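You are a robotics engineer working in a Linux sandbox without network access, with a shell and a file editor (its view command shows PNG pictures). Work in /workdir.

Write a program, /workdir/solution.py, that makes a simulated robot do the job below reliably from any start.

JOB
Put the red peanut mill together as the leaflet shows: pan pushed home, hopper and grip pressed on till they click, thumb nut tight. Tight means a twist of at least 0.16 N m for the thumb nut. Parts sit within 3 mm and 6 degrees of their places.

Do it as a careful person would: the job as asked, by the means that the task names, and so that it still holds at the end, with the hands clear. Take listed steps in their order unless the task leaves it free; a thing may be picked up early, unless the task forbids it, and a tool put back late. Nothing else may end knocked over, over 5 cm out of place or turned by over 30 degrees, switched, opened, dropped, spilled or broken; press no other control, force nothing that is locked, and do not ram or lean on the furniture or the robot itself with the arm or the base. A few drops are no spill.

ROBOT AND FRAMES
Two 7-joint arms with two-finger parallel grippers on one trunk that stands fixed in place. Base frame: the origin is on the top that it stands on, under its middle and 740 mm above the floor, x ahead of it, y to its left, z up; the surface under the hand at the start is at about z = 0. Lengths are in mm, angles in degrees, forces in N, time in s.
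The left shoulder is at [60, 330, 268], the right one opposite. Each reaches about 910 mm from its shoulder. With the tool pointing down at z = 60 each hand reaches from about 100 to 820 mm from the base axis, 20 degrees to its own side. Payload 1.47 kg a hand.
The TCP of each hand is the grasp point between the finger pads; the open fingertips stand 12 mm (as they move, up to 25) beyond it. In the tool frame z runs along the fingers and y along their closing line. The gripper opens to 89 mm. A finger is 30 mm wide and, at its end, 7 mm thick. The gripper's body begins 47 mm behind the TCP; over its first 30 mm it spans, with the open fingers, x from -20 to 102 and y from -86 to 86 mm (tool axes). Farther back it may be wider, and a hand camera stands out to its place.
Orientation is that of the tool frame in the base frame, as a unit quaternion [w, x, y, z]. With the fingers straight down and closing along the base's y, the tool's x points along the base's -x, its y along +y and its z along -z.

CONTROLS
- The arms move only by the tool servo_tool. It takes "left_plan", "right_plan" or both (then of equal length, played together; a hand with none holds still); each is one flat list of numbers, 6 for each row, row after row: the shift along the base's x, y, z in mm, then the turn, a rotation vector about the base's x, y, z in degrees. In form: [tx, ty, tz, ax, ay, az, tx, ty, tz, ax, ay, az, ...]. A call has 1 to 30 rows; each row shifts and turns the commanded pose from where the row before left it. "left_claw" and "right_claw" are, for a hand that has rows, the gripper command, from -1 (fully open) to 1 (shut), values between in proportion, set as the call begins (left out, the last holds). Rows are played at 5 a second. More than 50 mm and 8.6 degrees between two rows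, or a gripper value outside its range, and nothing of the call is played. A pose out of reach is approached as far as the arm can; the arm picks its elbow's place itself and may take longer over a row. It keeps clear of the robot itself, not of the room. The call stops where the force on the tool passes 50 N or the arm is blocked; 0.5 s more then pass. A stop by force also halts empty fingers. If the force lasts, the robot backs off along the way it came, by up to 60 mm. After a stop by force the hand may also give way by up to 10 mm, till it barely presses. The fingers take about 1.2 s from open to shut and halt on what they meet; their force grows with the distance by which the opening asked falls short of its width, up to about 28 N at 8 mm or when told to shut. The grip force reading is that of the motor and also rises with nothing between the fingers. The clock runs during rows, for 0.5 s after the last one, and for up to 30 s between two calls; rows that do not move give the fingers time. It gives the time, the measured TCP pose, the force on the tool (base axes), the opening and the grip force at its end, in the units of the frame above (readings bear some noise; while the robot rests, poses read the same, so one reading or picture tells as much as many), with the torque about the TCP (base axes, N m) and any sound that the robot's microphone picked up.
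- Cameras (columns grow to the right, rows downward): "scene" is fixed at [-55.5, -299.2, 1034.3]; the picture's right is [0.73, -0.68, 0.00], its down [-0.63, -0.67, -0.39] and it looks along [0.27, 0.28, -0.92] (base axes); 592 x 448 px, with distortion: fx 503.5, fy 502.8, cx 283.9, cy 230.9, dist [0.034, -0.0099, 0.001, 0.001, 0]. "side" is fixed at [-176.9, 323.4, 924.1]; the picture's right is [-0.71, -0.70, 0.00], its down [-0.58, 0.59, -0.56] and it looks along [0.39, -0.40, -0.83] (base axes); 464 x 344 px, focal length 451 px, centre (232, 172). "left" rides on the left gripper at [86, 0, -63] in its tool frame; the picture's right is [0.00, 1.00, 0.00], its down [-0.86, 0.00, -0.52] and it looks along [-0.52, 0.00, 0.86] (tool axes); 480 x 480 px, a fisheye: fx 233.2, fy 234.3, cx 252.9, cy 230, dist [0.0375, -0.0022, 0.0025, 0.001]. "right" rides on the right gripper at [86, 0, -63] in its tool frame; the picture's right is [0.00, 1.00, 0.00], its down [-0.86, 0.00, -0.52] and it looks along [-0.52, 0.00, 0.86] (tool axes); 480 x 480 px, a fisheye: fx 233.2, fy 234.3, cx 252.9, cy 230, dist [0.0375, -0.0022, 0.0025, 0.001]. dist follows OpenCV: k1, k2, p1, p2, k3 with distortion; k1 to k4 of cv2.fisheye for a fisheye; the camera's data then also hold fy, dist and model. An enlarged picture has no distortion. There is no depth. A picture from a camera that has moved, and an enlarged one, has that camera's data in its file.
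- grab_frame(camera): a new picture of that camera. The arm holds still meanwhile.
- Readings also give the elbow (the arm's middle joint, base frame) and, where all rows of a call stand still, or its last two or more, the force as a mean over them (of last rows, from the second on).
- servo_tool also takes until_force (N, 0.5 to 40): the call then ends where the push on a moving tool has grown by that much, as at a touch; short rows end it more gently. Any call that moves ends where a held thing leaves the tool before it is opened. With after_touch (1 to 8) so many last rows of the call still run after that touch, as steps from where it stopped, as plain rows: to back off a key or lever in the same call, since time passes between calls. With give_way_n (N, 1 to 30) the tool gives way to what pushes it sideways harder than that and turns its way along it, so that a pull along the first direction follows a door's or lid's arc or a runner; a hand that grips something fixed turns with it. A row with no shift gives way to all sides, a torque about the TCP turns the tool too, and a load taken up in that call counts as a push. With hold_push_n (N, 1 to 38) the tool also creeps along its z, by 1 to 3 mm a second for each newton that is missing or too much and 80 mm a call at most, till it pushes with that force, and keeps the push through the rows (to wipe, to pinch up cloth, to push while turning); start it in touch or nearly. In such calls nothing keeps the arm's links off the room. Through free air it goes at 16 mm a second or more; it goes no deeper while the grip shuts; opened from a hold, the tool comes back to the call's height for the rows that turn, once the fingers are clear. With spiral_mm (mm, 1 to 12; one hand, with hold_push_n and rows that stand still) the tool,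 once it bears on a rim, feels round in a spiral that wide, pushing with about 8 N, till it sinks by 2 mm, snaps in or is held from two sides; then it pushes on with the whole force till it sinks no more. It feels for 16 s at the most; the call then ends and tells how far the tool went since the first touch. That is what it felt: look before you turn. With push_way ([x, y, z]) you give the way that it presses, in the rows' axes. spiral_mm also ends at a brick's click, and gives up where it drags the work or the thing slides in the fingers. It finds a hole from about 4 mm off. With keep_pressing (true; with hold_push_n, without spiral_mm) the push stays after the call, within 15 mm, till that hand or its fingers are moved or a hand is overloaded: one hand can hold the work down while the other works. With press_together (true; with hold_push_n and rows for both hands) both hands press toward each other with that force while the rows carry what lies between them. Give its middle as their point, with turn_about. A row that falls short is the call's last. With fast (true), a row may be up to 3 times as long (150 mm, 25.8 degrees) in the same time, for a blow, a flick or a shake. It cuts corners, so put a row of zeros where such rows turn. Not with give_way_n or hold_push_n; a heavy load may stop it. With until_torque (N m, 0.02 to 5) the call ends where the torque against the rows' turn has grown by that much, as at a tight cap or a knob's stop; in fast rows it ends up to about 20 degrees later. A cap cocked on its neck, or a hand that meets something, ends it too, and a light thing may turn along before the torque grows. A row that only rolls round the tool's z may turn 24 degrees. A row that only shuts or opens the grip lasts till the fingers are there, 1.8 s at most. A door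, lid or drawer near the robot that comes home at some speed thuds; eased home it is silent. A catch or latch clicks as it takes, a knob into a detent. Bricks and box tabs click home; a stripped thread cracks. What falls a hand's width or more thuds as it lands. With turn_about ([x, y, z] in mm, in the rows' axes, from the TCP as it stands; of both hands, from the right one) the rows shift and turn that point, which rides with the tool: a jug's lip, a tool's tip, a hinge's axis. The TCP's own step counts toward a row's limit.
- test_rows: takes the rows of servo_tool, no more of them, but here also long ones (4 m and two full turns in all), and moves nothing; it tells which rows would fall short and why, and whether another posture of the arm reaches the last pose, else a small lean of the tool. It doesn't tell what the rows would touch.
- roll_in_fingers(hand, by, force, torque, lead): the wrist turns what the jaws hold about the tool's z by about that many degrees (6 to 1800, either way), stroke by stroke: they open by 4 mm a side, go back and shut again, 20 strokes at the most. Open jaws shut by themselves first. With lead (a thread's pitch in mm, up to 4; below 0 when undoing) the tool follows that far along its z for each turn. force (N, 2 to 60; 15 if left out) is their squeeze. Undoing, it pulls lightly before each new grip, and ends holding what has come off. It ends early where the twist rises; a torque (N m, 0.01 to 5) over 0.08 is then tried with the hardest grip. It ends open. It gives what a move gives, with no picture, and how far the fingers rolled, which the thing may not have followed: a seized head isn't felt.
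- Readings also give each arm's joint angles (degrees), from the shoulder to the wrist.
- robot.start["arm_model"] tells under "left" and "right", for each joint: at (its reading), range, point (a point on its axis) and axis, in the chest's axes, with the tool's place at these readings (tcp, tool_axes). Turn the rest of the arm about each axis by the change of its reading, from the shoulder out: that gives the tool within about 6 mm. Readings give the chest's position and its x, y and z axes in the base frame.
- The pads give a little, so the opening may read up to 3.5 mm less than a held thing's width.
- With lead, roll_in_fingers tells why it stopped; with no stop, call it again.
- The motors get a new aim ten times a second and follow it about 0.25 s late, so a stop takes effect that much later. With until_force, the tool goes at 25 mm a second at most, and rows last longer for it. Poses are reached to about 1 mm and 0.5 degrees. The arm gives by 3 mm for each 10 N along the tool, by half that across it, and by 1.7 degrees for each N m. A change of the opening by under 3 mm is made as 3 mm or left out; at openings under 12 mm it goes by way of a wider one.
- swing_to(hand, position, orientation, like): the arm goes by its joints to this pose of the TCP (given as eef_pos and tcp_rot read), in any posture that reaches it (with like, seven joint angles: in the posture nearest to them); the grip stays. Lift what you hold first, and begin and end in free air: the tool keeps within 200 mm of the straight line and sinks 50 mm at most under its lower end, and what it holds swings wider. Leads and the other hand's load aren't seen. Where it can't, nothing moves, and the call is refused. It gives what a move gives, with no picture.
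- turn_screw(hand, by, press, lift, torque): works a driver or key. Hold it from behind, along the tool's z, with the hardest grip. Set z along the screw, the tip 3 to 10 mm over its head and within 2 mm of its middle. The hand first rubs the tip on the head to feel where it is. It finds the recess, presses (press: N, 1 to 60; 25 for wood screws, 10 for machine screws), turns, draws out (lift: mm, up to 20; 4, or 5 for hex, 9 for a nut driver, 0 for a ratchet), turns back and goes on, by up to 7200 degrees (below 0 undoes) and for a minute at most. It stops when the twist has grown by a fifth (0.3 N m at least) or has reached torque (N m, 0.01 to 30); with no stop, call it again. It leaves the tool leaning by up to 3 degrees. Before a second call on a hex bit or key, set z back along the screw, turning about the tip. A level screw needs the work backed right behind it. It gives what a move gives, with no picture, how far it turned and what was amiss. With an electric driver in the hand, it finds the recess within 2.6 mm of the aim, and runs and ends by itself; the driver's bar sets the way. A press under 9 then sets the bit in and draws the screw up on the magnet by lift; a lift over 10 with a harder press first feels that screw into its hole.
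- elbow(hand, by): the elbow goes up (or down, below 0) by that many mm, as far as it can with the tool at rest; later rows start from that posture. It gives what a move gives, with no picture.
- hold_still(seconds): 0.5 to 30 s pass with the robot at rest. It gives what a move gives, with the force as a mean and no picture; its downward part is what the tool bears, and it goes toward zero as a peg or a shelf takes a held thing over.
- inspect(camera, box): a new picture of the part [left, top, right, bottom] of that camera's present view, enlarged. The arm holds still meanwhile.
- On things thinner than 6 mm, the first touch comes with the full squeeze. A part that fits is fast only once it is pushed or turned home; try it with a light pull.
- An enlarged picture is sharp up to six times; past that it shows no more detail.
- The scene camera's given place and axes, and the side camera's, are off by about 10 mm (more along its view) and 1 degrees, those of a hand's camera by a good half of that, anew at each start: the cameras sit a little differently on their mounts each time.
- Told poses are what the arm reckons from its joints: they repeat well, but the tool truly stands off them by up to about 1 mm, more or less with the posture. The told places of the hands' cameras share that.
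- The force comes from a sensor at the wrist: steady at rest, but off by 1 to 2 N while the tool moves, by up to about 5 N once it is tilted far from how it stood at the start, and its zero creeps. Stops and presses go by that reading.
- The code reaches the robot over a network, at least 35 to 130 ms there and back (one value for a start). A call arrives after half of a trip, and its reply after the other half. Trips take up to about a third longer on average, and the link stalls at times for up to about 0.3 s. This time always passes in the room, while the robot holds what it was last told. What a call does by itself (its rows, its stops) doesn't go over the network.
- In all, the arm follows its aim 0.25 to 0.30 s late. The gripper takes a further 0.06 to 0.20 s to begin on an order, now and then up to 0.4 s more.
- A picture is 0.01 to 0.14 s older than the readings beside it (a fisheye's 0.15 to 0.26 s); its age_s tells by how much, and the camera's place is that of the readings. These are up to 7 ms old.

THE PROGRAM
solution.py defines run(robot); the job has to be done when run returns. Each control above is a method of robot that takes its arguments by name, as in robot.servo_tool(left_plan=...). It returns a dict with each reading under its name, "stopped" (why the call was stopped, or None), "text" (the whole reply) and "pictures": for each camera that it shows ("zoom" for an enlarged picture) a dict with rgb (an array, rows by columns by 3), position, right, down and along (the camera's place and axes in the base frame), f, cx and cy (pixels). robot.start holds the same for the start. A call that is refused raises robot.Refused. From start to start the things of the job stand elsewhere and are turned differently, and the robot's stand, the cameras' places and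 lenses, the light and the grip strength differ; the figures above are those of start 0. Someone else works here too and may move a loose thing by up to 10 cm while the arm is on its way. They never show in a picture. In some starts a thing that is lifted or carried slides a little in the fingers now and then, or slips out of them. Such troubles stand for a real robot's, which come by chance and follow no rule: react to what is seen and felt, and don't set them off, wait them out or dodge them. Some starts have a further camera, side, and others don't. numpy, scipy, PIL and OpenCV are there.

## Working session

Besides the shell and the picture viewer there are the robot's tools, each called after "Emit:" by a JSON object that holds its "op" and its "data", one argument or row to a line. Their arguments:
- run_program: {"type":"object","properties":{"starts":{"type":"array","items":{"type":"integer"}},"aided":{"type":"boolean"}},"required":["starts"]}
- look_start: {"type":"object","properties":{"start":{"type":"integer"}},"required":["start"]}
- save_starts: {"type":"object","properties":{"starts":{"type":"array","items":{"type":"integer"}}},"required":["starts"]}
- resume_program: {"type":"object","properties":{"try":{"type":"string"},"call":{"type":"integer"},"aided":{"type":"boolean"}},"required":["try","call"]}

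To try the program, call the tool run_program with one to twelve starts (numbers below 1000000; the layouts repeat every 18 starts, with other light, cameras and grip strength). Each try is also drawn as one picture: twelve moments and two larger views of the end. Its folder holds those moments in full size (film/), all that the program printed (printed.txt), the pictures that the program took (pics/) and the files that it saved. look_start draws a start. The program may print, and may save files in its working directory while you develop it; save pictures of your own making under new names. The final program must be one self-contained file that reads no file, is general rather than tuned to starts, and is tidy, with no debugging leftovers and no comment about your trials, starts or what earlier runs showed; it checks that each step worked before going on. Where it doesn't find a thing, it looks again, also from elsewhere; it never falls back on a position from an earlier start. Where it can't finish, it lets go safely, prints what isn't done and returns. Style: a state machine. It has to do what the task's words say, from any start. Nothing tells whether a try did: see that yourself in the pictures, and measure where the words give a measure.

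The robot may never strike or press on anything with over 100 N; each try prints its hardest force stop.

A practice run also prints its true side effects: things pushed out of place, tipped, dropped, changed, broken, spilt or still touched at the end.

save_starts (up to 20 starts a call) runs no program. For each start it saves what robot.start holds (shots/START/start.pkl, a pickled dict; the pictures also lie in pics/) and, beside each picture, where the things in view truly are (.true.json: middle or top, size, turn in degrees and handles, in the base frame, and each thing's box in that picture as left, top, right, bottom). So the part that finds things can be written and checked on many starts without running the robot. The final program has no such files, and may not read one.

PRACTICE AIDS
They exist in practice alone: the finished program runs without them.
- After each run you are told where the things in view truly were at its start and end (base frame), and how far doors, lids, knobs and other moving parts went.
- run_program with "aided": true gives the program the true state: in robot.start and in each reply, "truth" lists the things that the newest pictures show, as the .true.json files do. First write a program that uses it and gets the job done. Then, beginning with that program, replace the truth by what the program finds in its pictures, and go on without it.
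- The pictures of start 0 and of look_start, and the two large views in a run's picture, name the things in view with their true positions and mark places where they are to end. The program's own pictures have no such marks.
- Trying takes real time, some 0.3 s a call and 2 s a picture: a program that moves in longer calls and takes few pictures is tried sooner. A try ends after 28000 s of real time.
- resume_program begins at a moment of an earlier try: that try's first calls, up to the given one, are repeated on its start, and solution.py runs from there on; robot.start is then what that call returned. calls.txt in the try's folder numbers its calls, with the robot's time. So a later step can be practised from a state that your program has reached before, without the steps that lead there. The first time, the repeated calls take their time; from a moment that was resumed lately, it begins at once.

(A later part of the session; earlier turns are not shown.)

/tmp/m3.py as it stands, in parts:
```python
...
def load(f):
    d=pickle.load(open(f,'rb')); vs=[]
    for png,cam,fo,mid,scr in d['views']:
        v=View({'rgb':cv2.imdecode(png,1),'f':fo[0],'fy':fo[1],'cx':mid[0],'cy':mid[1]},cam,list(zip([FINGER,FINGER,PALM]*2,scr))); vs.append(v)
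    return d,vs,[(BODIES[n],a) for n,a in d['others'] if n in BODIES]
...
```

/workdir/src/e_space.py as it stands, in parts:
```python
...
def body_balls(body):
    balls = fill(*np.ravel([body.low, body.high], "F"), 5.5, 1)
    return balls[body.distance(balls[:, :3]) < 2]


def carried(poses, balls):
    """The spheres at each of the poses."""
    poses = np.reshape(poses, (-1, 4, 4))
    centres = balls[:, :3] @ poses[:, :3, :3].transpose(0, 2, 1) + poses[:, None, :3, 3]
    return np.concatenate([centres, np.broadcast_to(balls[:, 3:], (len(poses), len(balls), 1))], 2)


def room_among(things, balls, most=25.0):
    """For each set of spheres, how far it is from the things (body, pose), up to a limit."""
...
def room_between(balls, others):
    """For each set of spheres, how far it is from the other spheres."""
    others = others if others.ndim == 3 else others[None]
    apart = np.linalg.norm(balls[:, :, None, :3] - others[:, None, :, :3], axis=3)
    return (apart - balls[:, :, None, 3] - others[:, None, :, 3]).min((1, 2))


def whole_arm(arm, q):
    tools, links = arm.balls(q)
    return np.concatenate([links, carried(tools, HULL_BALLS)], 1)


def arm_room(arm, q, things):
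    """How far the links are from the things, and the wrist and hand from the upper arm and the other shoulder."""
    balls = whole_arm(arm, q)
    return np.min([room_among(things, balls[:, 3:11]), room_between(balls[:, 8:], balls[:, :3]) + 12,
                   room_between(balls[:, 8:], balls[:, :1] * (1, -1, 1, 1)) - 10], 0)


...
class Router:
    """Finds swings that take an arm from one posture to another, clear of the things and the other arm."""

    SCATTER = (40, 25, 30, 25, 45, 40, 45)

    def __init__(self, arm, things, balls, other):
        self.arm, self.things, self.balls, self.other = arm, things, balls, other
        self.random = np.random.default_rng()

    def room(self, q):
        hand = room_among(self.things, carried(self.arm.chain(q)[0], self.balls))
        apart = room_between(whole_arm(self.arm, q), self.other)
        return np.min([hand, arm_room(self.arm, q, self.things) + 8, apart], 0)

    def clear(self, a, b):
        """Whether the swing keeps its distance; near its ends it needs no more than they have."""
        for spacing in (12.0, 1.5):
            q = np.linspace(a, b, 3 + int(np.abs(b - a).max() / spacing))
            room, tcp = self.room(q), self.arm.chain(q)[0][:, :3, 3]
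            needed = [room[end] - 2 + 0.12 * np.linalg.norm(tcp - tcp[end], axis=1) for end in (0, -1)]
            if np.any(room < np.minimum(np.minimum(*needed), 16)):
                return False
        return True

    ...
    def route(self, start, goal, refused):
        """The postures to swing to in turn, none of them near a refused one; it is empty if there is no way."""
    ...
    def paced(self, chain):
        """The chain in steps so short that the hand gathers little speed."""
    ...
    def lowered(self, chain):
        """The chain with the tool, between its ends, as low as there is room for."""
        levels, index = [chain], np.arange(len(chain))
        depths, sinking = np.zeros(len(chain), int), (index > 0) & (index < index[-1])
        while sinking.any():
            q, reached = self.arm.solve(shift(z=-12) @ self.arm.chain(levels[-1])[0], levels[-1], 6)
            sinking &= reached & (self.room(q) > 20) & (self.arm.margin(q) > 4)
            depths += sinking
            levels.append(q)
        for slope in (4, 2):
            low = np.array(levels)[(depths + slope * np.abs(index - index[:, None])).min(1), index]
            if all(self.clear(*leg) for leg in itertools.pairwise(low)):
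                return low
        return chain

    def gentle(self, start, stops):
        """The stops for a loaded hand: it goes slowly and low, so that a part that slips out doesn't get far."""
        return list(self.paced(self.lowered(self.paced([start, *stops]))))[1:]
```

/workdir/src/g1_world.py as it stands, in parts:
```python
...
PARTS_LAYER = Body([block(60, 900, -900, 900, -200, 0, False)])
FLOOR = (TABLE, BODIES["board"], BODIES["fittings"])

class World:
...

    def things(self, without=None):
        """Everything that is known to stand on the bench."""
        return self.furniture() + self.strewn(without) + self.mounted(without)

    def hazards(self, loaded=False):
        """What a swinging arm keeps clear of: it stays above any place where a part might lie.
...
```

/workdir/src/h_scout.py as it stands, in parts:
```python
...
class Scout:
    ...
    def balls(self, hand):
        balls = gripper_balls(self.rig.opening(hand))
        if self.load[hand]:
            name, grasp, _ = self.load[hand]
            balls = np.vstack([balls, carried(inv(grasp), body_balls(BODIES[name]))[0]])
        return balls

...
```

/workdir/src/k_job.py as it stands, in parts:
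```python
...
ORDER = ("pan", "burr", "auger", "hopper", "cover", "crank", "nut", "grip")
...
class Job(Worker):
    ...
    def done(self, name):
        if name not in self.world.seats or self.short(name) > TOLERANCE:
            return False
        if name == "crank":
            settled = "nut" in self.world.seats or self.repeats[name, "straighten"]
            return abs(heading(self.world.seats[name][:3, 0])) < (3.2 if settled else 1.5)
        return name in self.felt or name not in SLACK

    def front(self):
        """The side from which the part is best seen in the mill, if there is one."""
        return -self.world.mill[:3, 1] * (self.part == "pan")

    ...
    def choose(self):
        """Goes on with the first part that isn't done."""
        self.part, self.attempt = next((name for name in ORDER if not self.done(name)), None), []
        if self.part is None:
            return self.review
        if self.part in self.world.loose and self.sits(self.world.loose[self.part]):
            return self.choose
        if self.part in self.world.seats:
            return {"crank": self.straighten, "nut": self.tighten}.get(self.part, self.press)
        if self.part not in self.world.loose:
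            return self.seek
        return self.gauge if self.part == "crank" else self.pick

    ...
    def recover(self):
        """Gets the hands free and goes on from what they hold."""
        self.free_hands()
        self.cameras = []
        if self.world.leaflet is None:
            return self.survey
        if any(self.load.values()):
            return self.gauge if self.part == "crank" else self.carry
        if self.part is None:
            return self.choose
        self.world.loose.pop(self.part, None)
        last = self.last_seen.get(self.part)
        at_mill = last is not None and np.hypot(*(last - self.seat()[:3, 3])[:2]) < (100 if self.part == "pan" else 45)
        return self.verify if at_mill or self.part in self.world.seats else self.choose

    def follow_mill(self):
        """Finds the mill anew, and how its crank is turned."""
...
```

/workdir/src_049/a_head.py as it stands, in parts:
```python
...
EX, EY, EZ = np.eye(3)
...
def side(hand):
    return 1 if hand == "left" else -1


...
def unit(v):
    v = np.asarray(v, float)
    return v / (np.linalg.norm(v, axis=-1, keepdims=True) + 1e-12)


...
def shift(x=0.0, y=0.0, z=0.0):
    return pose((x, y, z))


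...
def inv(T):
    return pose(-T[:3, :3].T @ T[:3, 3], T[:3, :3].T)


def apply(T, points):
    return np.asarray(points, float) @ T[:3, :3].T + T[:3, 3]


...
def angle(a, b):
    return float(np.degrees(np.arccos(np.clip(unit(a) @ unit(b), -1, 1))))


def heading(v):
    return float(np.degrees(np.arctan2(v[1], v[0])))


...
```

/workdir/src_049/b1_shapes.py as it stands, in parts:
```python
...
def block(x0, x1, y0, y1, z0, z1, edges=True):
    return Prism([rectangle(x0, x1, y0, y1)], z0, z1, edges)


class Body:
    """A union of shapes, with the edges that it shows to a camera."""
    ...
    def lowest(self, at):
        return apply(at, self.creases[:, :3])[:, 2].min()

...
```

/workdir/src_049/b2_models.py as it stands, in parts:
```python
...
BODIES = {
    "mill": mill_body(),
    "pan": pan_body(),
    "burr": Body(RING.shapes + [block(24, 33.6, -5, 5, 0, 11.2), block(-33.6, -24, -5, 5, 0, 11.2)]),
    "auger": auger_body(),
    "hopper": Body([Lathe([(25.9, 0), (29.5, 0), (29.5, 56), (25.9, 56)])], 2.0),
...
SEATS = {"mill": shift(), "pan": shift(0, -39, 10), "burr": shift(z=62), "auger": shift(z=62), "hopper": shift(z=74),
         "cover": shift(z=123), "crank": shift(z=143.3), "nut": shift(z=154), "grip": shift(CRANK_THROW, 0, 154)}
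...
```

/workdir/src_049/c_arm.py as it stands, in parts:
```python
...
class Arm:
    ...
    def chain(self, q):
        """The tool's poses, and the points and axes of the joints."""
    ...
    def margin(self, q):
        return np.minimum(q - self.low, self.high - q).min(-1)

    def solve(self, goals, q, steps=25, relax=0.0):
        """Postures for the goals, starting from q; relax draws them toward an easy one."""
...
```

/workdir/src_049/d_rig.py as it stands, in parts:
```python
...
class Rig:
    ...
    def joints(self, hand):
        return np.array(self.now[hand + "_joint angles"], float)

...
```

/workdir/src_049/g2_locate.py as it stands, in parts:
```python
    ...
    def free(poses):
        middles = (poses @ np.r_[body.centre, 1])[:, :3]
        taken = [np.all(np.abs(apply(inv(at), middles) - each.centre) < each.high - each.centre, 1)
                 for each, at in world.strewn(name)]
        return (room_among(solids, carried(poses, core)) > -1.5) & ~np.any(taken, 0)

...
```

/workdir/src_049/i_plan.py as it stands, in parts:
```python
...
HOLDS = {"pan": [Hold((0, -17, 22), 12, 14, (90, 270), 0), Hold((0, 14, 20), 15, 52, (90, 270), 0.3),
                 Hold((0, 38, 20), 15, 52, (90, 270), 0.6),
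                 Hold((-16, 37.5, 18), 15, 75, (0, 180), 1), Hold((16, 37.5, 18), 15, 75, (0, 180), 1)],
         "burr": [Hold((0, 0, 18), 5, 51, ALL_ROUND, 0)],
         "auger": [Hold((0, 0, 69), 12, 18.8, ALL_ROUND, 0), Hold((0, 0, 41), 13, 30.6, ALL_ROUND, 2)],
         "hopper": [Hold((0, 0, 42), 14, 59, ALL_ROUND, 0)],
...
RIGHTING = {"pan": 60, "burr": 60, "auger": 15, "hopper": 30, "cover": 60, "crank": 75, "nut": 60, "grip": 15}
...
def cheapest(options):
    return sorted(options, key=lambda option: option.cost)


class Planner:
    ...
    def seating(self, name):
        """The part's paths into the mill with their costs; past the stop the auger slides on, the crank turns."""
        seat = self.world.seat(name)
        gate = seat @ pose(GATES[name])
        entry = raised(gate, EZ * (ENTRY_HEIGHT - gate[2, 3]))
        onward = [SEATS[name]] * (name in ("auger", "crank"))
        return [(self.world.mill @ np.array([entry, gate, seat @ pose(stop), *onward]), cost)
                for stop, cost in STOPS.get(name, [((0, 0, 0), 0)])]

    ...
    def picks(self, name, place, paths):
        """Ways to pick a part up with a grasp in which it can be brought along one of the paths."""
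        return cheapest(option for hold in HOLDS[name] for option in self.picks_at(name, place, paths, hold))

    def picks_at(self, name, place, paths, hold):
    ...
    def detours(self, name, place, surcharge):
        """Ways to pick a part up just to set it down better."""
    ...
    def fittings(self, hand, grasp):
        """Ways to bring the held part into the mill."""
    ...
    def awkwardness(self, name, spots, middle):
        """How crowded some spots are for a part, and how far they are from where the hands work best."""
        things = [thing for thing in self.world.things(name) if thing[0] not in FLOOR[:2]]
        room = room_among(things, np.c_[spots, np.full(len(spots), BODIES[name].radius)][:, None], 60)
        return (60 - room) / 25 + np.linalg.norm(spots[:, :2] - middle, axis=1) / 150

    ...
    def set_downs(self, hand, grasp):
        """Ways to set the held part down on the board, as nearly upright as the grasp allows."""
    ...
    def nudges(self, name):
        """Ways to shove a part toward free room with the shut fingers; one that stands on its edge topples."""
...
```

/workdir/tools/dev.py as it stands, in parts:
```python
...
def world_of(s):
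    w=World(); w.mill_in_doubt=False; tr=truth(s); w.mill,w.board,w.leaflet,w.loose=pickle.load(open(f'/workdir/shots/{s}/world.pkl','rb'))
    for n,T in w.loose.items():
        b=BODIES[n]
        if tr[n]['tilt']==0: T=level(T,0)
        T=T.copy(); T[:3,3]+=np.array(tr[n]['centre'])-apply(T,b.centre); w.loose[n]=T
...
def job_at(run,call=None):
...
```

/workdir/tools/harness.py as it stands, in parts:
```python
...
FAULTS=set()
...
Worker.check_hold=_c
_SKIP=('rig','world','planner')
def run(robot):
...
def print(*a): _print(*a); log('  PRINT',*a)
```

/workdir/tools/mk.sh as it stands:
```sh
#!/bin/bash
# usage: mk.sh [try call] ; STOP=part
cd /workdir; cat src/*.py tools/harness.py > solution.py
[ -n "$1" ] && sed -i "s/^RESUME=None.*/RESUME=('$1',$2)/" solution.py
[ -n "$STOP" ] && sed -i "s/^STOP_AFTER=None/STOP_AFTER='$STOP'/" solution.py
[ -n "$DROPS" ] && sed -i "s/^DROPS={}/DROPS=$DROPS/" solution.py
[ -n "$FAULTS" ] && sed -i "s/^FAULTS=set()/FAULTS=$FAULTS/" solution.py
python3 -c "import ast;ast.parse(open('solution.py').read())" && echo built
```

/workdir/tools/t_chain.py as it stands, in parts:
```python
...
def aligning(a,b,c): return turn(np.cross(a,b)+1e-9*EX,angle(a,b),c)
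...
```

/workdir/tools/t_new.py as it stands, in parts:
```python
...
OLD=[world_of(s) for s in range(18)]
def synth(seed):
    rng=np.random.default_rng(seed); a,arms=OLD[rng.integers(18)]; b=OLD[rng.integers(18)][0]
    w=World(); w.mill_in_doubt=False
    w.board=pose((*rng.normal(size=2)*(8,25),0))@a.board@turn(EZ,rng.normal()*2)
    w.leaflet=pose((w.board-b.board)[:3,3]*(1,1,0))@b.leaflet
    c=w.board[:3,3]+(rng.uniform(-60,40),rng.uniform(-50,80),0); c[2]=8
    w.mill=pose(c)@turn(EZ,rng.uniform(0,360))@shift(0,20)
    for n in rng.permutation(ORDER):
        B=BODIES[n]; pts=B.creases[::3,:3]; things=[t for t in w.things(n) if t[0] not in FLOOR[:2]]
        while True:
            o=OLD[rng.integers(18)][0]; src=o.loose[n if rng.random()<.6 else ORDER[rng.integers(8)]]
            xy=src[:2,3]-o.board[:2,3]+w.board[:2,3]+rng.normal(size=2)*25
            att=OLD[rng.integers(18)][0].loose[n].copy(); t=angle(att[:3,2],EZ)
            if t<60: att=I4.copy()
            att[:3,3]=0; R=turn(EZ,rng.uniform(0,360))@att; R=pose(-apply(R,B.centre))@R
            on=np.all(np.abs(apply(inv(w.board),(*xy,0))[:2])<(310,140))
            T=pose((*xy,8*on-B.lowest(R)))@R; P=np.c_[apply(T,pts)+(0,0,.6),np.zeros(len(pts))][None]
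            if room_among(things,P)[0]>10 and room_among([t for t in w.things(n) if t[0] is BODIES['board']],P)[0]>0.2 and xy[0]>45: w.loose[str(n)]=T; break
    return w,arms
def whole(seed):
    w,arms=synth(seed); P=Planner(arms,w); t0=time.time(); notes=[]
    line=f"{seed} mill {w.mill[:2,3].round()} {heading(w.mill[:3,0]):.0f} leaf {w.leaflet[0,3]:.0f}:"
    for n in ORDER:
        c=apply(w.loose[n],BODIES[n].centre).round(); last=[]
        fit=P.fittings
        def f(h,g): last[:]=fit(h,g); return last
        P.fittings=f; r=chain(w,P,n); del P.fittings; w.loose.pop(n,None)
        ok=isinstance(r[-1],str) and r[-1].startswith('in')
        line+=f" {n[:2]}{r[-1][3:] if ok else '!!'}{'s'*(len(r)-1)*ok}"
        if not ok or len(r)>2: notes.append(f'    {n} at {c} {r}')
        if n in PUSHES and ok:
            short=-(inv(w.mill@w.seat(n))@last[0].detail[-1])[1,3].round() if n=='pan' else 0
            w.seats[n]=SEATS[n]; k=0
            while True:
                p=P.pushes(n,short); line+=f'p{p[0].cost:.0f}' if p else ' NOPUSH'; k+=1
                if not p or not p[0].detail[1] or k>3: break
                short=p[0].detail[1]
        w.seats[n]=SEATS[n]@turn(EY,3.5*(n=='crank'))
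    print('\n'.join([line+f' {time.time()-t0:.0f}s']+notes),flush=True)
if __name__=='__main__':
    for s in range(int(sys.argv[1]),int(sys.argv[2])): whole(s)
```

```bash
cd /workdir && python3 - <<'E'
def sub(f,a,b):
    s=open(f).read(); assert s.count(a)==1,(f,a,s.count(a)); open(f,'w').write(s.replace(a,b))
sub('src/e_space.py','''    """Finds swings that take an arm from one posture to another, clear of the things and the other arm."""
''','''    """Finds swings that take an arm from one posture to another, clear of the hazards and the other arm."""
''')
sub('src/e_space.py','''    def __init__(self, arm, things, balls, other):
        self.arm, self.things, self.balls, self.other = arm, things, balls, other
        self.random = np.random.default_rng()

    def room(self, q):
        hand = room_among(self.things, carried(self.arm.chain(q)[0], self.balls))
        apart = room_between(whole_arm(self.arm, q), self.other)
        return np.min([hand, arm_room(self.arm, q, self.things) + 8, apart], 0)
''','''    def __init__(self, arm, hazards, balls, other):
        self.arm, (*self.things, self.layer), self.balls, self.other = arm, hazards, balls, other
        self.random = np.random.default_rng()

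    def rooms(self, q):
        """For each posture the room from what is known to be there, and from the layer where parts might lie."""
        whole, hand = whole_arm(self.arm, q), carried(self.arm.chain(q)[0], self.balls)
        known = room_among(self.things, hand), arm_room(self.arm, q, self.things) + 8, room_between(whole, self.other)
        layer = room_among([self.layer], hand), room_among([self.layer], whole[:, 3:11]) + 8
        return np.c_[np.min(known, 0), np.min(layer, 0)]

    def room(self, q):
        return self.rooms(q).min(1)
''')
sub('src/e_space.py','''            room, tcp = self.room(q), self.arm.chain(q)[0][:, :3, 3]
            needed = [room[end] - 2 + 0.12 * np.linalg.norm(tcp - tcp[end], axis=1) for end in (0, -1)]
            if np.any(room < np.minimum(np.minimum(*needed), 16)):''','''            rooms, tcp = self.rooms(q), self.arm.chain(q)[0][:, None, :3, 3]
            needed = [rooms[end] - 2 + 0.12 * np.linalg.norm(tcp - tcp[end], axis=2) for end in (0, -1)]
            if np.any(rooms < np.minimum(np.minimum(*needed), 16)):''')
E
cat > /tmp/gen.py <<'E'
exec(open('/workdir/tools/dev.py').read())
import re
cks=sorted(glob.glob(sys.argv[1]))
for f in cks:
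    c=pickle.load(open(f,'rb'))
    if c['state'] not in('carry',): continue
    job=job_at(f.split('/')[-2],int(f[-8:-4])); h=job.hand
    if not job.load[h]: continue
    o=job.planner.fittings(h,job.load[h])
    if not o: continue
    o=o[0]; arm=job.rig.arms[h]
    far=np.array([[0,-2000*side(h),0,10.]])
    R=Router(arm,job.world.hazards(True),job.balls(h),far); q=job.rig.joints(h)
    t0=time.time(); r=R.route(q,o.posture,[]); t1=time.time()
    if not r: print(f,'no route'); continue
    g=R.gentle(q,r); t2=time.time()
    def low(qs): b=carried(arm.chain(np.array(qs))[0],body_balls(BODIES[job.part]) if 0 else carried(inv(job.load[h].pose),body_balls(BODIES[job.part]))[0]); return (b[...,2]-b[...,3]).min(1).round().astype(int)
    p=R.paced([q,*r])
    print(f.split('/')[-2][4:],job.part,f'{t1-t0:.1f} {t2-t1:.1f}s',len(r),'old mean',low(p).mean().round(),'max',low(p).max(),'new',low(g).tolist(),'room',R.rooms(np.array(g))[:,0].min().round())
E
python3 /tmp/gen.py 'runs/049_start10[1-7]/ck_*.pkl' 2>&1 | cut -c1-230
```

```text
start101 pan 0.0 0.1s 1 old mean 163.0 max 190 new [131, 127, 135, 131, 127, 134, 162, 190] room 25.0
start101 burr 0.1 0.2s 2 old mean 181.0 max 240 new [135, 132, 129, 127, 125, 137, 125, 144, 163, 181, 201, 192, 191, 190] room 19.0
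start101 auger 0.1 0.1s 2 old mean 178.0 max 193 new [135, 136, 130, 145, 169, 193, 190] room 18.0
start101 hopper 0.1 0.2s 2 old mean 186.0 max 197 new [134, 136, 116, 106, 95, 97, 99, 100, 101, 112, 125, 136, 148, 159, 170, 181, 192, 191, 190] room 19.0
start101 cover 0.0 0.1s 1 old mean 183.0 max 202 new [120, 105, 96, 96, 94, 101, 105, 118, 130, 154, 177, 187, 197, 190] room 19.0
start101 crank 0.1 0.2s 3 old mean 173.0 max 190 new [152, 177, 152, 128, 152, 175, 175, 157, 139, 140, 142, 156, 172, 187, 190] room 15.0
start101 nut 0.0 0.1s 1 old mean 177.0 max 194 new [121, 105, 94, 84, 83, 79, 100, 120, 146, 170, 183, 194, 190] room 17.0
start101 grip 0.1 0.2s 2 old mean 202.0 max 299 new [105, 85, 80, 76, 73, 84, 72, 79, 86, 107, 129, 151, 177, 205, 202, 196, 190, 203, 200, 196, 193, 189] room 17.0
start102 pan 0.4 0.4s 2 old mean 173.0 max 190 new [132, 136, 141, 145, 149, 153, 157, 160, 164, 165, 167, 168, 169, 170, 172, 173, 174, 176, 178, 179, 181, 183, 185, 185, 185, 185, 185, 185, 185, 185, 185, 186, 186, 186, 186, 187
start102 burr 0.1 0.2s 2 old mean 176.0 max 190 new [151, 176, 176, 177, 178, 178, 179, 181, 182, 183, 184, 186, 187, 188, 190] room 17.0
start102 auger 0.1 0.3s 3 old mean 196.0 max 234 new [127, 130, 134, 138, 136, 132, 128, 134, 128, 131, 134, 129, 132, 135, 130, 127, 132, 137, 148, 160, 173, 186, 188, 190] room 17.0
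start102 hopper 0.0 0.1s 1 old mean 172.0 max 191 new [143, 151, 164, 175, 183, 188, 191, 190] room 18.0
start102 cover 0.1 0.2s 2 old mean 185.0 max 195 new [111, 100, 104, 94, 96, 98, 99, 99, 105, 111, 134, 158, 175, 192, 191, 190] room 19.0
start102 crank 0.1 0.1s 2 old mean 189.0 max 240 new [120, 103, 83, 98, 112, 139, 166, 175, 184, 194, 204, 203, 190] room 18.0
start102 nut 0.1 0.1s 2 old mean 180.0 max 190 new [113, 90, 79, 80, 80, 98, 117, 141, 165, 177, 190, 190] room 17.0
start102 grip 0.1 0.2s 2 old mean 173.0 max 239 new [121, 117, 102, 86, 83, 81, 77, 74, 91, 109, 139, 171, 187, 194, 203, 202, 189] room 17.0
start103 pan 0.0 0.1s 1 old mean 165.0 max 190 new [129, 125, 133, 149, 165, 171, 176, 180, 172, 190] room 19.0
start103 burr 0.1 0.2s 3 old mean 166.0 max 240 new [128, 125, 125, 128, 134, 128, 137, 134, 126, 131, 125, 133, 155, 179, 191, 195, 192, 191, 190] room 22.0
start103 auger 0.1 0.1s 2 old mean 178.0 max 190 new [134, 135, 137, 127, 128, 141, 165, 189, 190] room 18.0
start103 hopper 0.1 0.2s 2 old mean 183.0 max 191 new [135, 137, 126, 114, 104, 105, 94, 95, 107, 119, 131, 143, 155, 167, 179, 191, 190, 190] room 18.0
start103 cover 0.1 0.1s 2 old mean 179.0 max 190 new [160, 185, 186, 187, 188, 188, 189, 190] room 17.0
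start103 crank 0.0 0.1s 1 old mean 174.0 max 192 new [117, 100, 88, 76, 74, 82, 77, 97, 117, 143, 167, 180, 192, 190] room 18.0
start103 nut 0.0 0.2s 1 old mean 185.0 max 206 new [120, 105, 84, 73, 83, 79, 76, 72, 85, 98, 122, 144, 166, 187, 189, 190] room 17.0
start103 grip 0.1 0.1s 2 old mean 164.0 max 239 new [104, 79, 78, 77, 78, 79, 73, 83, 96, 111, 133, 157, 180, 195, 203, 202, 189] room 16.0
start104 pan 0.1 0.2s 2 old mean 171.0 max 190 new [130, 125, 132, 126, 132, 137, 129, 133, 136, 126, 128, 129, 142, 166, 190] room 25.0
start104 burr 0.1 0.1s 2 old mean 179.0 max 193 new [159, 185, 189, 191, 193, 192, 190] room 20.0
start104 auger 0.1 0.2s 2 old mean 176.0 max 190 new [128, 129, 131, 133, 135, 136, 138, 151, 163, 176, 189, 190] room 18.0
start104 hopper 0.1 0.2s 2 old mean 179.0 max 190 new [159, 184, 186, 187, 189, 189, 190, 190] room 17.0
start104 cover 0.1 0.2s 2 old mean 181.0 max 190 new [160, 185, 186, 187, 188, 188, 189, 189, 190, 190, 190] room 18.0
start104 crank 0.1 0.1s 2 old mean 183.0 max 197 new [111, 88, 82, 74, 93, 112, 137, 161, 173, 184, 194, 190] room 18.0
start104 nut 0.1 0.1s 2 old mean 179.0 max 190 new [161, 186, 188, 190, 190, 190, 190] room 17.0
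start104 grip 9.4 0.3s 5 old mean 177.0 max 243 new [123, 98, 73, 73, 87, 104, 110, 119, 140, 159, 141, 122, 108, 96, 85, 82, 83, 98, 116, 128, 142, 148, 145, 146, 149, 165, 181, 192, 203, 202, 189] room 18.0
start105 pan 0.0 0.1s 1 old mean 164.0 max 190 new [137, 140, 143, 146, 149, 151, 157, 162, 167, 172, 177, 181, 186, 190] room 20.0
start105 burr 0.1 0.1s 2 old mean 176.0 max 240 new [137, 140, 146, 154, 159, 165, 171, 179, 187, 196, 206, 216, 228, 240, 215, 190] room 23.0
start105 auger 0.1 0.1s 2 old mean 177.0 max 190 new [127, 128, 131, 133, 135, 125, 127, 140, 153, 165, 177, 190, 190] room 18.0
start105 hopper 0.1 0.2s 2 old mean 186.0 max 198 new [136, 137, 118, 97, 100, 102, 114, 126, 138, 150, 161, 172, 183, 194, 192, 190] room 20.0
start105 cover 0.1 0.1s 2 old mean 177.0 max 190 new [159, 185, 186, 187, 188, 189, 190] room 17.0
start105 crank 0.1 0.1s 2 old mean 179.0 max 191 new [112, 89, 80, 100, 118, 143, 167, 180, 191, 190] room 18.0
start105 nut 0.1 0.1s 2 old mean 182.0 max 196 new [114, 91, 73, 93, 112, 137, 160, 178, 194, 190] room 17.0
start105 grip 0.1 0.1s 2 old mean 176.0 max 239 new [104, 83, 78, 75, 84, 82, 105, 129, 142, 149, 156, 170, 185, 194, 203, 202, 189] room 16.0
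start106 pan 0.0 0.1s 1 old mean 162.0 max 190 new [136, 126, 128, 159, 190] room 25.0
start106 burr 0.1 0.1s 2 old mean 184.0 max 240 new [144, 156, 172, 182, 192, 203, 214, 227, 240, 215, 190] room 23.0
start106 auger 0.2 0.5s 2 old mean 258.0 max 470 new [124, 123, 123, 124, 129, 126, 128, 134, 133, 137, 134, 136, 141, 162, 185, 195, 194, 198, 202, 193, 197, 201, 194, 199, 194, 190] room 18.0
start106 hopper 0.1 0.1s 2 old mean 184.0 max 196 new [111, 100, 104, 96, 98, 100, 100, 123, 147, 170, 193, 192, 190] room 19.0
start106 cover 0.1 0.1s 2 old mean 190.0 max 240 new [112, 96, 100, 103, 94, 113, 131, 156, 180, 193, 192, 203, 190] room 19.0
start106 crank 0.1 0.1s 2 old mean 177.0 max 190 new [111, 88, 83, 76, 75, 74, 99, 123, 148, 173, 187, 190] room 17.0
start106 nut 0.1 0.2s 2 old mean 182.0 max 190 new [112, 89, 78, 79, 79, 80, 80, 80, 81, 99, 117, 141, 165, 177, 190, 190] room 17.0
start106 grip 0.1 0.3s 3 old mean 199.0 max 234 new [103, 83, 74, 78, 74, 82, 77, 73, 81, 77, 72, 88, 104, 127, 149, 159, 170, 181, 192, 189] room 17.0
start107 pan 0.1 0.2s 2 old mean 174.0 max 190 new [159, 185, 182, 180, 178, 177, 175, 175, 174, 175, 176, 179, 184, 190] room 23.0
start107 burr 0.1 0.1s 2 old mean 185.0 max 199 new [135, 136, 130, 135, 148, 162, 174, 187, 175, 173, 184, 194, 190] room 19.0
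start107 auger 0.1 0.1s 2 old mean 180.0 max 190 new [136, 137, 126, 126, 127, 128, 134, 141, 165, 189, 190] room 18.0
start107 auger 0.1 0.2s 2 old mean 192.0 max 300 new [132, 132, 134, 128, 126, 131, 129, 155, 183, 196, 204, 201, 197, 194, 190] room 18.0
start107 hopper 0.1 0.1s 2 old mean 182.0 max 193 new [159, 184, 186, 188, 189, 191, 192, 192, 193, 193, 192, 190] room 20.0
start107 cover 0.1 0.2s 2 old mean 182.0 max 194 new [104, 105, 97, 101, 104, 95, 97, 98, 104, 110, 116, 122, 140, 158, 175, 192, 191, 190] room 19.0
start107 crank 0.1 0.1s 2 old mean 179.0 max 190 new [110, 87, 76, 77, 78, 79, 97, 115, 140, 164, 177, 189, 190] room 18.0
start107 crank 0.1 0.1s 2 old mean 177.0 max 190 new [151, 176, 178, 180, 181, 183, 184, 185, 186, 187, 188, 189, 190] room 18.0
start107 nut 0.1 0.1s 2 old mean 176.0 max 190 new [112, 89, 102, 115, 139, 164, 176, 189, 190] room 17.0
start107 grip 0.1 0.1s 2 old mean 174.0 max 239 new [109, 85, 78, 73, 84, 96, 117, 137, 158, 167, 177, 188, 203, 202, 189] room 17.0
```

```bash
cd /workdir && cat > /tmp/gen2.py <<'E'
exec(open('/workdir/tools/dev.py').read())
for run,part in (('049_start105','burr'),('049_start105','pan'),('049_start102','pan'),('049_start107','pan'),('049_start106','burr')):
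  for f in sorted(glob.glob(f'runs/{run}/ck_*.pkl')):
    c=pickle.load(open(f,'rb'))
    if c['state']!='carry' or c['job']['part']!=part: continue
    job=job_at(run,int(f[-8:-4])); h=job.hand
    o=job.planner.fittings(h,job.load[h])[0]; arm=job.rig.arms[h]
    far=np.array([[0,-2000*side(h),0,10.]])
    R=Router(arm,job.world.hazards(True),job.balls(h),far); q=job.rig.joints(h)
    p=R.paced([q,*R.route(q,o.posture,[])])
    q2,reached=arm.solve(shift(z=-12)@arm.chain(p)[0],p,6)
    print(run,part,reached.astype(int),R.rooms(q2).round().T,arm.margin(q2).round(),arm_room(arm,q2,R.things).round(),sep='\n')
    break
E
python3 /tmp/gen2.py 2>&1 | cut -c1-200
```

```text
049_start105
burr
[1 1 1 1 1 1 1 1 1 1 1 1]
[[25. 25. 25. 25. 25. 25. 25. 25. 25. 25. 25. 14.]
 [18. 20. 23. 25. 25. 25. 25. 25. 25. 25. 25. 25.]]
[33. 38. 44. 50. 48. 47. 46. 45. 43. 42. 45. 48.]
[25. 25. 25. 25. 25. 25. 25. 25. 25. 25. 25. 25.]
049_start105
pan
[1 1 1 1 1 1 1 1 1 1 1 1]
[[25. 25. 25. 25. 25. 25. 25. 25. 25. 21. 13. 25.]
 [17. 23. 25. 25. 25. 25. 25. 25. 25. 25. 25. 25.]]
[26. 25. 25. 24. 24. 23. 23. 22. 20. 18. 16. 15.]
[25. 25. 25. 25. 25. 25. 25. 25. 25. 25. 25. 25.]
049_start102
pan
[1 1 1 1 1 1 1 1 1 1 1 1]
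[[11. 25. 25. 25. 25. 25. 25. 25. 25. 25. 25. 20.]
 [10.  9.  9.  8. 21. 25. 25. 25. 25. 25. 25. 25.]]
[14. 13. 13. 12. 17. 22. 27. 31. 36. 41. 46. 51.]
[ 3. 25. 25. 25. 25. 25. 25. 25. 25. 24. 20. 12.]
049_start107
pan
[1 1 1 1 1 1 1 1 1 1 1 1]
[[25. 25. 25. 25. 25. 25. 25. 25. 25. 21. 18. 25.]
 [18. 25. 25. 25. 25. 25. 25. 25. 25. 25. 25. 25.]]
[20. 19. 19. 30. 40. 50. 50. 50. 51. 51. 51. 51.]
[25. 25. 25. 25. 25. 25. 25. 25. 25. 25. 25. 25.]
049_start106
burr
[1 1 1 1 1 1 1 1 1]
[[25. 25. 25. 25. 25. 25. 25. 25. 14.]
 [17. 25. 25. 25. 25. 25. 25. 25. 25.]]
[41. 47. 43. 40. 37. 33. 30. 33. 37.]
[25. 25. 25. 25. 25. 25. 25. 25. 25.]
```

```bash
cd /workdir && python3 - <<'E'
def sub(f,a,b):
    s=open(f).read(); assert s.count(a)==1,(f,a,s.count(a)); open(f,'w').write(s.replace(a,b))
sub('src/e_space.py','''        for slope in (4, 2):
            low = np.array(levels)[(depths + slope * np.abs(index - index[:, None])).min(1), index]
            if all(self.clear(*leg) for leg in itertools.pairwise(low)):
                return low
        return chain
''','''        while True:
            depths = (depths + 4 * np.abs(index - index[:, None])).min(1)
            low = np.array(levels)[depths, index]
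            tight = [list(leg) for leg in itertools.pairwise(index) if depths[[*leg]].any() and not self.clear(*low[[*leg]])]
            if not tight:
                return low
            depths[tight] = np.maximum(0, depths[tight] - 1)
''')
sub('src/e_space.py','''            tight = [list(leg) for leg in itertools.pairwise(index) if depths[[*leg]].any() and not self.clear(*low[[*leg]])]
''','''            tight = [leg for leg in np.c_[index[:-1], index[1:]] if depths[leg].any() and not self.clear(*low[leg])]
''')
E
python3 /tmp/gen.py 'runs/049_start10[2567]/ck_*.pkl' 2>&1 | grep "pan\|burr" | cut -c1-330
```

```text
start102 pan 0.6 0.3s 3 old mean 175.0 max 240 new [135, 129, 135, 127, 131, 134, 135, 136, 131, 126, 126, 126, 126, 126, 128, 130, 133, 138, 153, 169, 165, 181, 198, 195, 193, 192, 216, 240, 215, 190] room 14.0
start102 burr 0.1 0.2s 2 old mean 176.0 max 190 new [127, 128, 128, 129, 130, 130, 131, 133, 134, 135, 136, 131, 126, 150, 175, 182, 188, 190] room 17.0
start105 pan 0.0 0.3s 1 old mean 164.0 max 190 new [131, 128, 131, 134, 131, 127, 133, 126, 131, 136, 129, 155, 181, 186, 190] room 20.0
start105 burr 0.1 0.1s 2 old mean 176.0 max 240 new [137, 128, 134, 130, 129, 131, 145, 160, 182, 204, 198, 192, 191, 190] room 21.0
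start106 pan 0.0 0.1s 1 old mean 162.0 max 190 new [136, 126, 128, 159, 190] room 25.0
start106 burr 0.1 0.1s 2 old mean 184.0 max 240 new [132, 132, 148, 144, 172, 202, 197, 192, 191, 190] room 16.0
start107 pan 0.1 0.3s 2 old mean 174.0 max 190 new [135, 137, 134, 132, 130, 129, 127, 127, 126, 127, 128, 154, 179, 184, 190] room 23.0
start107 burr 0.1 0.1s 2 old mean 185.0 max 199 new [135, 136, 130, 135, 148, 162, 174, 187, 175, 168, 161, 178, 194, 190] room 18.0
```

```bash
cd /workdir && cat tools/t_chain.py | head -40; cat > /tmp/lane.py <<'E'
exec(open('/workdir/tools/t_new.py').read().rsplit('if __name__',1)[0])
LANE=Body([block(-26,26,-151,-40,10,200,False)])
def near(w):
    r=sorted((room_among([(LANE,w.mill)],carried(at,body_balls(BODIES[n])),60)[0].round(),n) for n,at in w.loose.items() if n!='pan'); return r[0]
print([ (s,*near(OLD[s][0])) for s in range(18)])
print([ (s,*near(synth(s)[0])) for s in range(100,150) if near(synth(s)[0])[0]<40])
E
python3 /tmp/lane.py | sed 's/np.float64//g'
```

```text
exec(open('/workdir/tools/dev.py').read())
def aligning(a,b,c): return turn(np.cross(a,b)+1e-9*EX,angle(a,b),c)
def drop_at(w,n,att,rng,wide):
    b=BODIES[n]; pts=b.creases[::3,:3]; things=[t for t in w.things(n) if t[0] is not TABLE]
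    for _ in range(500):
        a=apply(w.loose[n],b.centre)[:2]; m=w.mill[:2,3]; xy=a+(m-a)*rng.uniform(0,1)+rng.normal(size=2)*wide
        R=turn(EZ,rng.uniform(0,360))@att; R=pose(-apply(R,b.centre))@R
        on=np.all(np.abs(apply(inv(w.board),(*xy,0))[:2])<(310,140))
        T=pose((*xy,8*on-b.lowest(R)))@R
        if room_among(things,np.c_[apply(T,pts)+(0,0,.6),np.zeros(len(pts))][None])[0]>0.2 and xy[0]>20: return T
def chain(w,P,n):
    steps=[]; sd=0
    for _ in range(5):
        place=w.loose[n]; o=P.picks(n,place,P.seating(n))
        o=cheapest(o+P.detours(n,place,3+3*sd))
        if not o:
            g=P.nudges(n); return steps+['NO PICK',f'nudge {len(g)}',g and (round(g[0].cost,1),(g[0].way[2]-g[0].way[1])[:2,3].round(),describe(g[0].way[1]))]
        o=o[0]; del w.loose[n]; f=P.fittings(o.hand,o.detail)
        if f and f[0].cost<=6+3*(sd+1)-3: return steps+[f'in {o.cost:.1f}']
        s=P.set_downs(o.hand,o.detail); sd+=1
        if not s: return steps+['NO SET DOWN']
        T=s[0].detail[2]; tilt=angle(T[:3,2],EZ); steps.append(f'set {tilt:.0f}+{BODIES[n].lowest(T)-8:.0f} [{describe(o.way[-1])[9:18]} >{describe(s[0].way[-1])[13:18]}]')
        c=apply(T,BODIES[n].centre); T=aligning(T[:3,2],EZ if tilt<RIGHTING[n]+3 else -EZ if tilt>150 else unit(T[:3,2]*(1,1,0)),c)@T; T[2,3]+=8-BODIES[n].lowest(T)
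        w.loose[n]=T
    return steps+['LOOP']
if __name__=='__main__':
  for s in map(int,sys.argv[1:]):
    rng=np.random.default_rng(s)
    for i,n in enumerate(ORDER):
        for ax,tilt,_ in RESTS[n]+TUMBLES[n]+[(EY,180,0)]*(n=='hopper'):
            if not(abs(tilt)>100 or n in('crank','nut','pan') and tilt or (s,n,tilt)==(0,'burr',90)): continue
            w,arms=world_of(s); P=Planner(arms,w)
            for m in ORDER[:i]: w.seats[m]=w.seat(m); del w.loose[m]
            T=drop_at(w,n,turn(ax,170 if tilt==190 and 0 else tilt),rng,45); w.loose[n]=T; t=time.time()
            c=apply(T,BODIES[n].centre); near=sorted((room_among([x],np.c_[apply(T,BODIES[n].creases[:,:3]),np.zeros(len(BODIES[n].creases))][None],99)[0],TN.get(id(x[0]),'?')) for x in w.things(n) if x[0] not in FLOOR[:2])[0]
            r=chain(w,P,n)
            print(s,n,'xyz'[int(np.argmax(ax))],tilt,c.round(),f'{near[1]} {near[0]:.0f}',r,f'{time.time()-t:.0f}s',flush=True)
[(0, (60.0), 'auger'), (1, (60.0), 'auger'), (2, (60.0), 'auger'), (3, (60.0), 'auger'), (4, (55.0), 'crank'), (5, (60.0), 'auger'), (6, (25.0), 'burr'), (7, (60.0), 'auger'), (8, (60.0), 'auger'), (9, (60.0), 'auger'), (10, (60.0), 'auger'), (11, (60.0), 'auger'), (12, (60.0), 'auger'), (13, (60.0), 'auger'), (14, (60.0), 'auger'), (15, (60.0), 'auger'), (16, (60.0), 'auger'), (17, (58.0), 'auger')]
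[(102, (3.0), 'cover'), (108, (34.0), 'hopper'), (113, (-7.0), 'crank'), (114, (-7.0), 'crank'), (115, (24.0), 'crank'), (127, (29.0), 'burr'), (129, (7.0), 'burr'), (130, (-7.0), 'hopper'), (132, (-28.0), 'grip'), (133, (-11.0), 'burr'), (135, (17.0), 'cover'), (136, (-4.0), 'auger'), (139, (6.0), 'cover'), (143, (-7.0), 'nut')]
```

```bash
cd /workdir && python3 - <<'E'
def sub(f,a,b):
    s=open(f).read(); assert s.count(a)==1,(f,a,s.count(a)); open(f,'w').write(s.replace(a,b))
sub('src/g1_world.py','''FLOOR = (''','''PAN_LANE = Body([block(-38, 38, -163, -40, 0, 200, False)])
FLOOR = (''')
sub('src/g1_world.py','''    def things(self, without=None):''','''    def in_lane(self):
        """The parts that lie in the way of the pan, as long as that isn't in the mill."""
        return [name for name, at in self.loose.items() if name != "pan" and "pan" not in self.seats and
                room_among([(PAN_LANE, self.mill)], carried(at, body_balls(BODIES[name])))[0] < 0]

    def things(self, without=None):''')
sub('src/i_plan.py','''        """The part's paths into the mill with their costs; past the stop the auger slides on, the crank turns."""
        seat =''','''        """The part's paths into the mill with their costs; past the stop the auger slides on, the crank turns.

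        A part that is only being moved out of the pan's way has none.
        """
        if name != "pan" and "pan" not in self.world.seats:
            return []
        seat =''')
sub('src/i_plan.py','''        return cheapest(option for hold in HOLDS[name] for option in self.picks_at(name, place, paths, hold))''',
'''        return cheapest(option for hold in HOLDS[name] if paths for option in self.picks_at(name, place, paths, hold))''')
sub('src/i_plan.py','''        things = [thing for thing in self.world.things(name) if thing[0] not in FLOOR[:2]]
        room =''','''        things = [thing for thing in self.world.things(name) if thing[0] not in FLOOR[:2]]
        things += [(PAN_LANE, self.world.mill)] * (name != "pan")
        room =''')
sub('src/k_job.py','''        """Goes on with the first part that isn't done."""
        self.part, self.attempt = next((name for name in ORDER if not self.done(name)), None), []''',
'''        """Goes on with the first part that isn't done, once the pan's way is free."""
        self.part = next((name for name in (*self.world.in_lane(), *ORDER) if not self.done(name)), None)
        self.attempt = []''')
sub('src/k_job.py','''        return self.gauge if self.part == "crank" else self.pick''','''        return self.gauge if self.needs_square() else self.pick''')
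sub('src/k_job.py','''            return self.gauge if self.part == "crank" else self.carry''','''            return self.gauge if self.needs_square() else self.carry''')
sub('src/k_job.py','''    def front(self):''','''    def needs_square(self):
        return self.part == "crank" and "auger" in self.world.seats

    def front(self):''')
sub('src/k_job.py','''self.part in self.world.seats else self.choose

    def follow''','''self.part in self.world.seats else self.seek

    def follow''')
sub('tools/t_new.py','''    for n in ORDER:
        c=''','''    for n in w.in_lane():
        o=P.detours(n,w.loose[n],3)
        if not o: notes.append(f'    lane {n}: no pick, nudges {len(P.nudges(n))}'); del w.loose[n]; continue
        o=o[0]; del w.loose[n]; s=P.set_downs(o.hand,o.detail); T=s[0].detail[2]; tilt=angle(T[:3,2],EZ); c=apply(T,BODIES[n].centre)
        T=aligning(T[:3,2],EZ if tilt<RIGHTING[n]+3 else -EZ if tilt>150 else unit(T[:3,2]*(1,1,0)),c)@T; T[2,3]+=8-BODIES[n].lowest(T); w.loose[n]=T
        notes.append(f'    lane {n} moved to {c.round()} tilt {tilt:.0f} -> {w.in_lane()}')
    for n in ORDER:
        if n not in w.loose: w.seats[n]=SEATS[n]; continue
        c=''')
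sub('tools/t_new.py','''    for s in range(int(sys.argv[1]),int(sys.argv[2])): whole(s)''','''    for s in sys.argv[1:]: whole(int(s))''')
E
(python3 tools/t_new.py 113 114 132 128 > /tmp/a.txt 2>&1 &  python3 tools/t_new.py 136 143 102 130 > /tmp/b.txt 2>&1; wait); cat /tmp/a.txt /tmp/b.txt | cut -c1-220
python3 - <<'E'
exec(open('/workdir/tools/dev.py').read())
print([(s,*world_of(s)[0].mill[:2,3].round().astype(int).tolist(),round(heading(world_of(s)[0].mill[:3,0]))) for s in range(18)])
E
```

```text
113 mill [331.  25.] 179 leaf 530: pa2.6p0 bu3.9 au1.2 ho2.1p0 co2.0 cr2.2 nu1.4 gr2.6p0 45s
    lane crank moved to [ 278. -131.   21.] tilt 0 -> []
114 mill [330.  18.] 157 leaf 521: pa2.3sp0 bu3.8 au3.1 ho1.5p0 co1.9 cr2.1 nu1.7 gr4.2p0 34s
    lane crank moved to [430. 265.  21.] tilt 0 -> []
132 mill [379.  52.] -166 leaf 535: pa2.2p0 bu4.1 au1.3 ho1.1p0 co2.0 cr2.2 nu1.4 gr1.6p0 44s
    lane grip moved to [453. 220.  27.] tilt 0 -> []
128 mill [222. -87.] -29 leaf 444: pa!! bu2.9 au1.6 ho1.1p0 co2.5 cr2.6 nu3.0 gr1.9p0 48s
    pan at [275.  15.  26.] ['set 0+0 [lean    0 >    0]', 'set 0+0 [lean  -15 >  -15]', 'set 0+0 [lean  -15 >  -15]', 'set 0+0 [lean  -15 >  -15]', 'set 0+0 [lean  -15 >  -15]', 'LOOP']
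136 mill [359.  39.] -20 leaf 513: pa2.6p0 bu3.9 au1.0 ho1.1p0 co2.2 cr2.2 nu1.5 gr3.7p0 52s
    lane auger moved to [333. 165.  54.] tilt 0 -> ['burr']
    lane burr moved to [416. 133.  20.] tilt 0 -> []
143 mill [345.  82.] 139 leaf 526: pa1.7p0 bu4.1 au0.9 ho1.1p0 co1.9 cr2.6 nu1.4 gr4.0p0 42s
    lane nut moved to [246. -25.  16.] tilt 0 -> []
102 mill [361. -18.] -39 leaf 525: pa1.8p0 bu3.4 au1.7 ho0.9p0 co1.9 cr2.4 nu1.4 gr4.1p0 41s
    lane cover moved to [442.  95.  17.] tilt 0 -> []
130 mill [350.  37.] 3 leaf 503: pa2.7p0 bu3.4 au1.3 ho1.0p0 co1.9 cr2.3 nu1.5 gr4.0p0 41s
    lane hopper moved to [388. 205.  36.] tilt 0 -> []
[(0, 264, -20, -92), (1, 299, 63, -94), (2, 305, 24, -90), (3, 331, 78, 78), (4, 298, 33, -94), (5, 310, -34, -89), (6, 316, -108, -83), (7, 292, -70, -88), (8, 341, 40, 164), (9, 339, 79, -5), (10, 262, 14, -92), (11, 223, -62, 152), (12, 245, -112, -87), (13, 299, 29, -94), (14, 366, -58, 103), (15, 318, 83, -91), (16, 315, 9, -175), (17, 334, -32, 42)]
```

```bash
cd /workdir && python3 - <<'E'
s=open('tools/harness.py').read()
s=s.replace("_SKIP=('rig'","if 'lane' in FAULTS: PAN_LANE=Body([block(-90,90,-215,-40,0,200,False)])\n_SKIP=('rig'")
open('tools/harness.py','w').write(s)
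E
FAULTS="{'lane'}" tools/mk.sh
```

```text
built
```

Emit:
{"op": "run_program", "data": {
  "starts": [4,6]
}}

```text
start 4: the program ran to its end; ended at 1105 s after 697 calls; force stops 0; side effects: none; picture: runs/050_start4/film.png
truly, at the start (base frame, mm): peanut mill middle [278.0, 34.0, 90.0], turned -94.0 degrees; catch pan middle [351.0, 189.0, 26.0], turned 64.0 degrees; ring burr middle [169.0, 193.0, 12.0], turned 135.0 degrees; auger middle [430.0, -213.0, 54.0], turned -13.0 degrees; hopper cover middle [385.0, 289.0, 17.0], turned -92.0 degrees; crank middle [233.0, -65.0, 21.0], turned 7.0 degrees; hopper middle [262.0, 307.0, 36.0], turned 17.0 degrees; thumb nut middle [451.0, 274.0, 16.0], turned -56.0 degrees; crank grip middle [221.0, -188.0, 22.0], turned 112.0 degrees; mill leaflet middle [605.0, -7.0, 133.0], turned -91.0 degrees; mill board middle [328.0, 31.0, 12.0], turned -94.0 degrees
truly, at the end (base frame, mm): peanut mill middle [278.0, 34.0, 90.0], turned -94.0 degrees; catch pan middle [281.0, 34.0, 36.0], turned -95.0 degrees; ring burr middle [298.0, 33.0, 82.0], turned 85.0 degrees; auger middle [298.0, 33.0, 116.0], turned -4.0 degrees; hopper cover middle [298.0, 33.0, 140.0], turned -127.0 degrees; crank middle [295.0, -3.0, 163.0], turned -94.0 degrees; hopper middle [298.0, 33.0, 110.0], turned -17.0 degrees; thumb nut middle [298.0, 33.0, 169.0], turned 93.0 degrees; crank grip middle [292.0, -43.0, 177.0], turned 46.0 degrees
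The mill is assembled.

start 6: the program ran to its end; ended at 2071 s after 1048 calls; force stops 0; side effects: none; picture: runs/050_start6/film.png
truly, at the start (base frame, mm): peanut mill middle [296.0, -110.0, 90.0], turned -83.0 degrees; catch pan middle [383.0, 115.0, 26.0], turned -84.0 degrees; ring burr middle [150.0, -204.0, 16.0], turned -44.0 degrees; auger middle [436.0, -381.0, 54.0], turned -121.0 degrees; hopper cover middle [375.0, 282.0, 9.0], turned 7.0 degrees; crank middle [339.0, -268.0, 28.0], turned -56.0 degrees; hopper middle [213.0, 20.0, 36.0], turned 173.0 degrees; thumb nut middle [171.0, 102.0, 16.0], turned -33.0 degrees; crank grip middle [200.0, -308.0, 22.0], turned -113.0 degrees; mill leaflet middle [613.0, -51.0, 133.0], turned -91.0 degrees; mill board middle [311.0, -95.0, 12.0], turned -89.0 degrees
truly, at the end (base frame, mm): peanut mill middle [297.0, -110.0, 90.0], turned -83.0 degrees; catch pan middle [299.0, -110.0, 36.0], turned -83.0 degrees; ring burr middle [317.0, -108.0, 82.0], turned 97.0 degrees; auger middle [317.0, -107.0, 116.0], turned 8.0 degrees; hopper cover middle [317.0, -108.0, 140.0], turned 8.0 degrees; crank middle [322.0, -143.0, 163.0], turned -82.0 degrees; hopper middle [316.0, -108.0, 110.0], turned 149.0 degrees; thumb nut middle [316.0, -108.0, 169.0], turned 93.0 degrees; crank grip middle [9.0, -266.0, 14.0], turned -51.0 degrees
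pan, carry: it has shifted in the fingers
auger, pick: the auger isn't in the right hand
grip, carry: the grip has left the left hand
grip, nudge: no way was found
grip, nudge: no way was found
grip, nudge: no way was found
grip, nudge: no way was found
grip, nudge: no way was found
grip, nudge: no way was found
grip, nudge: no way was found
grip, nudge: no way was found
grip, nudge: no way was found
Not done: grip
```

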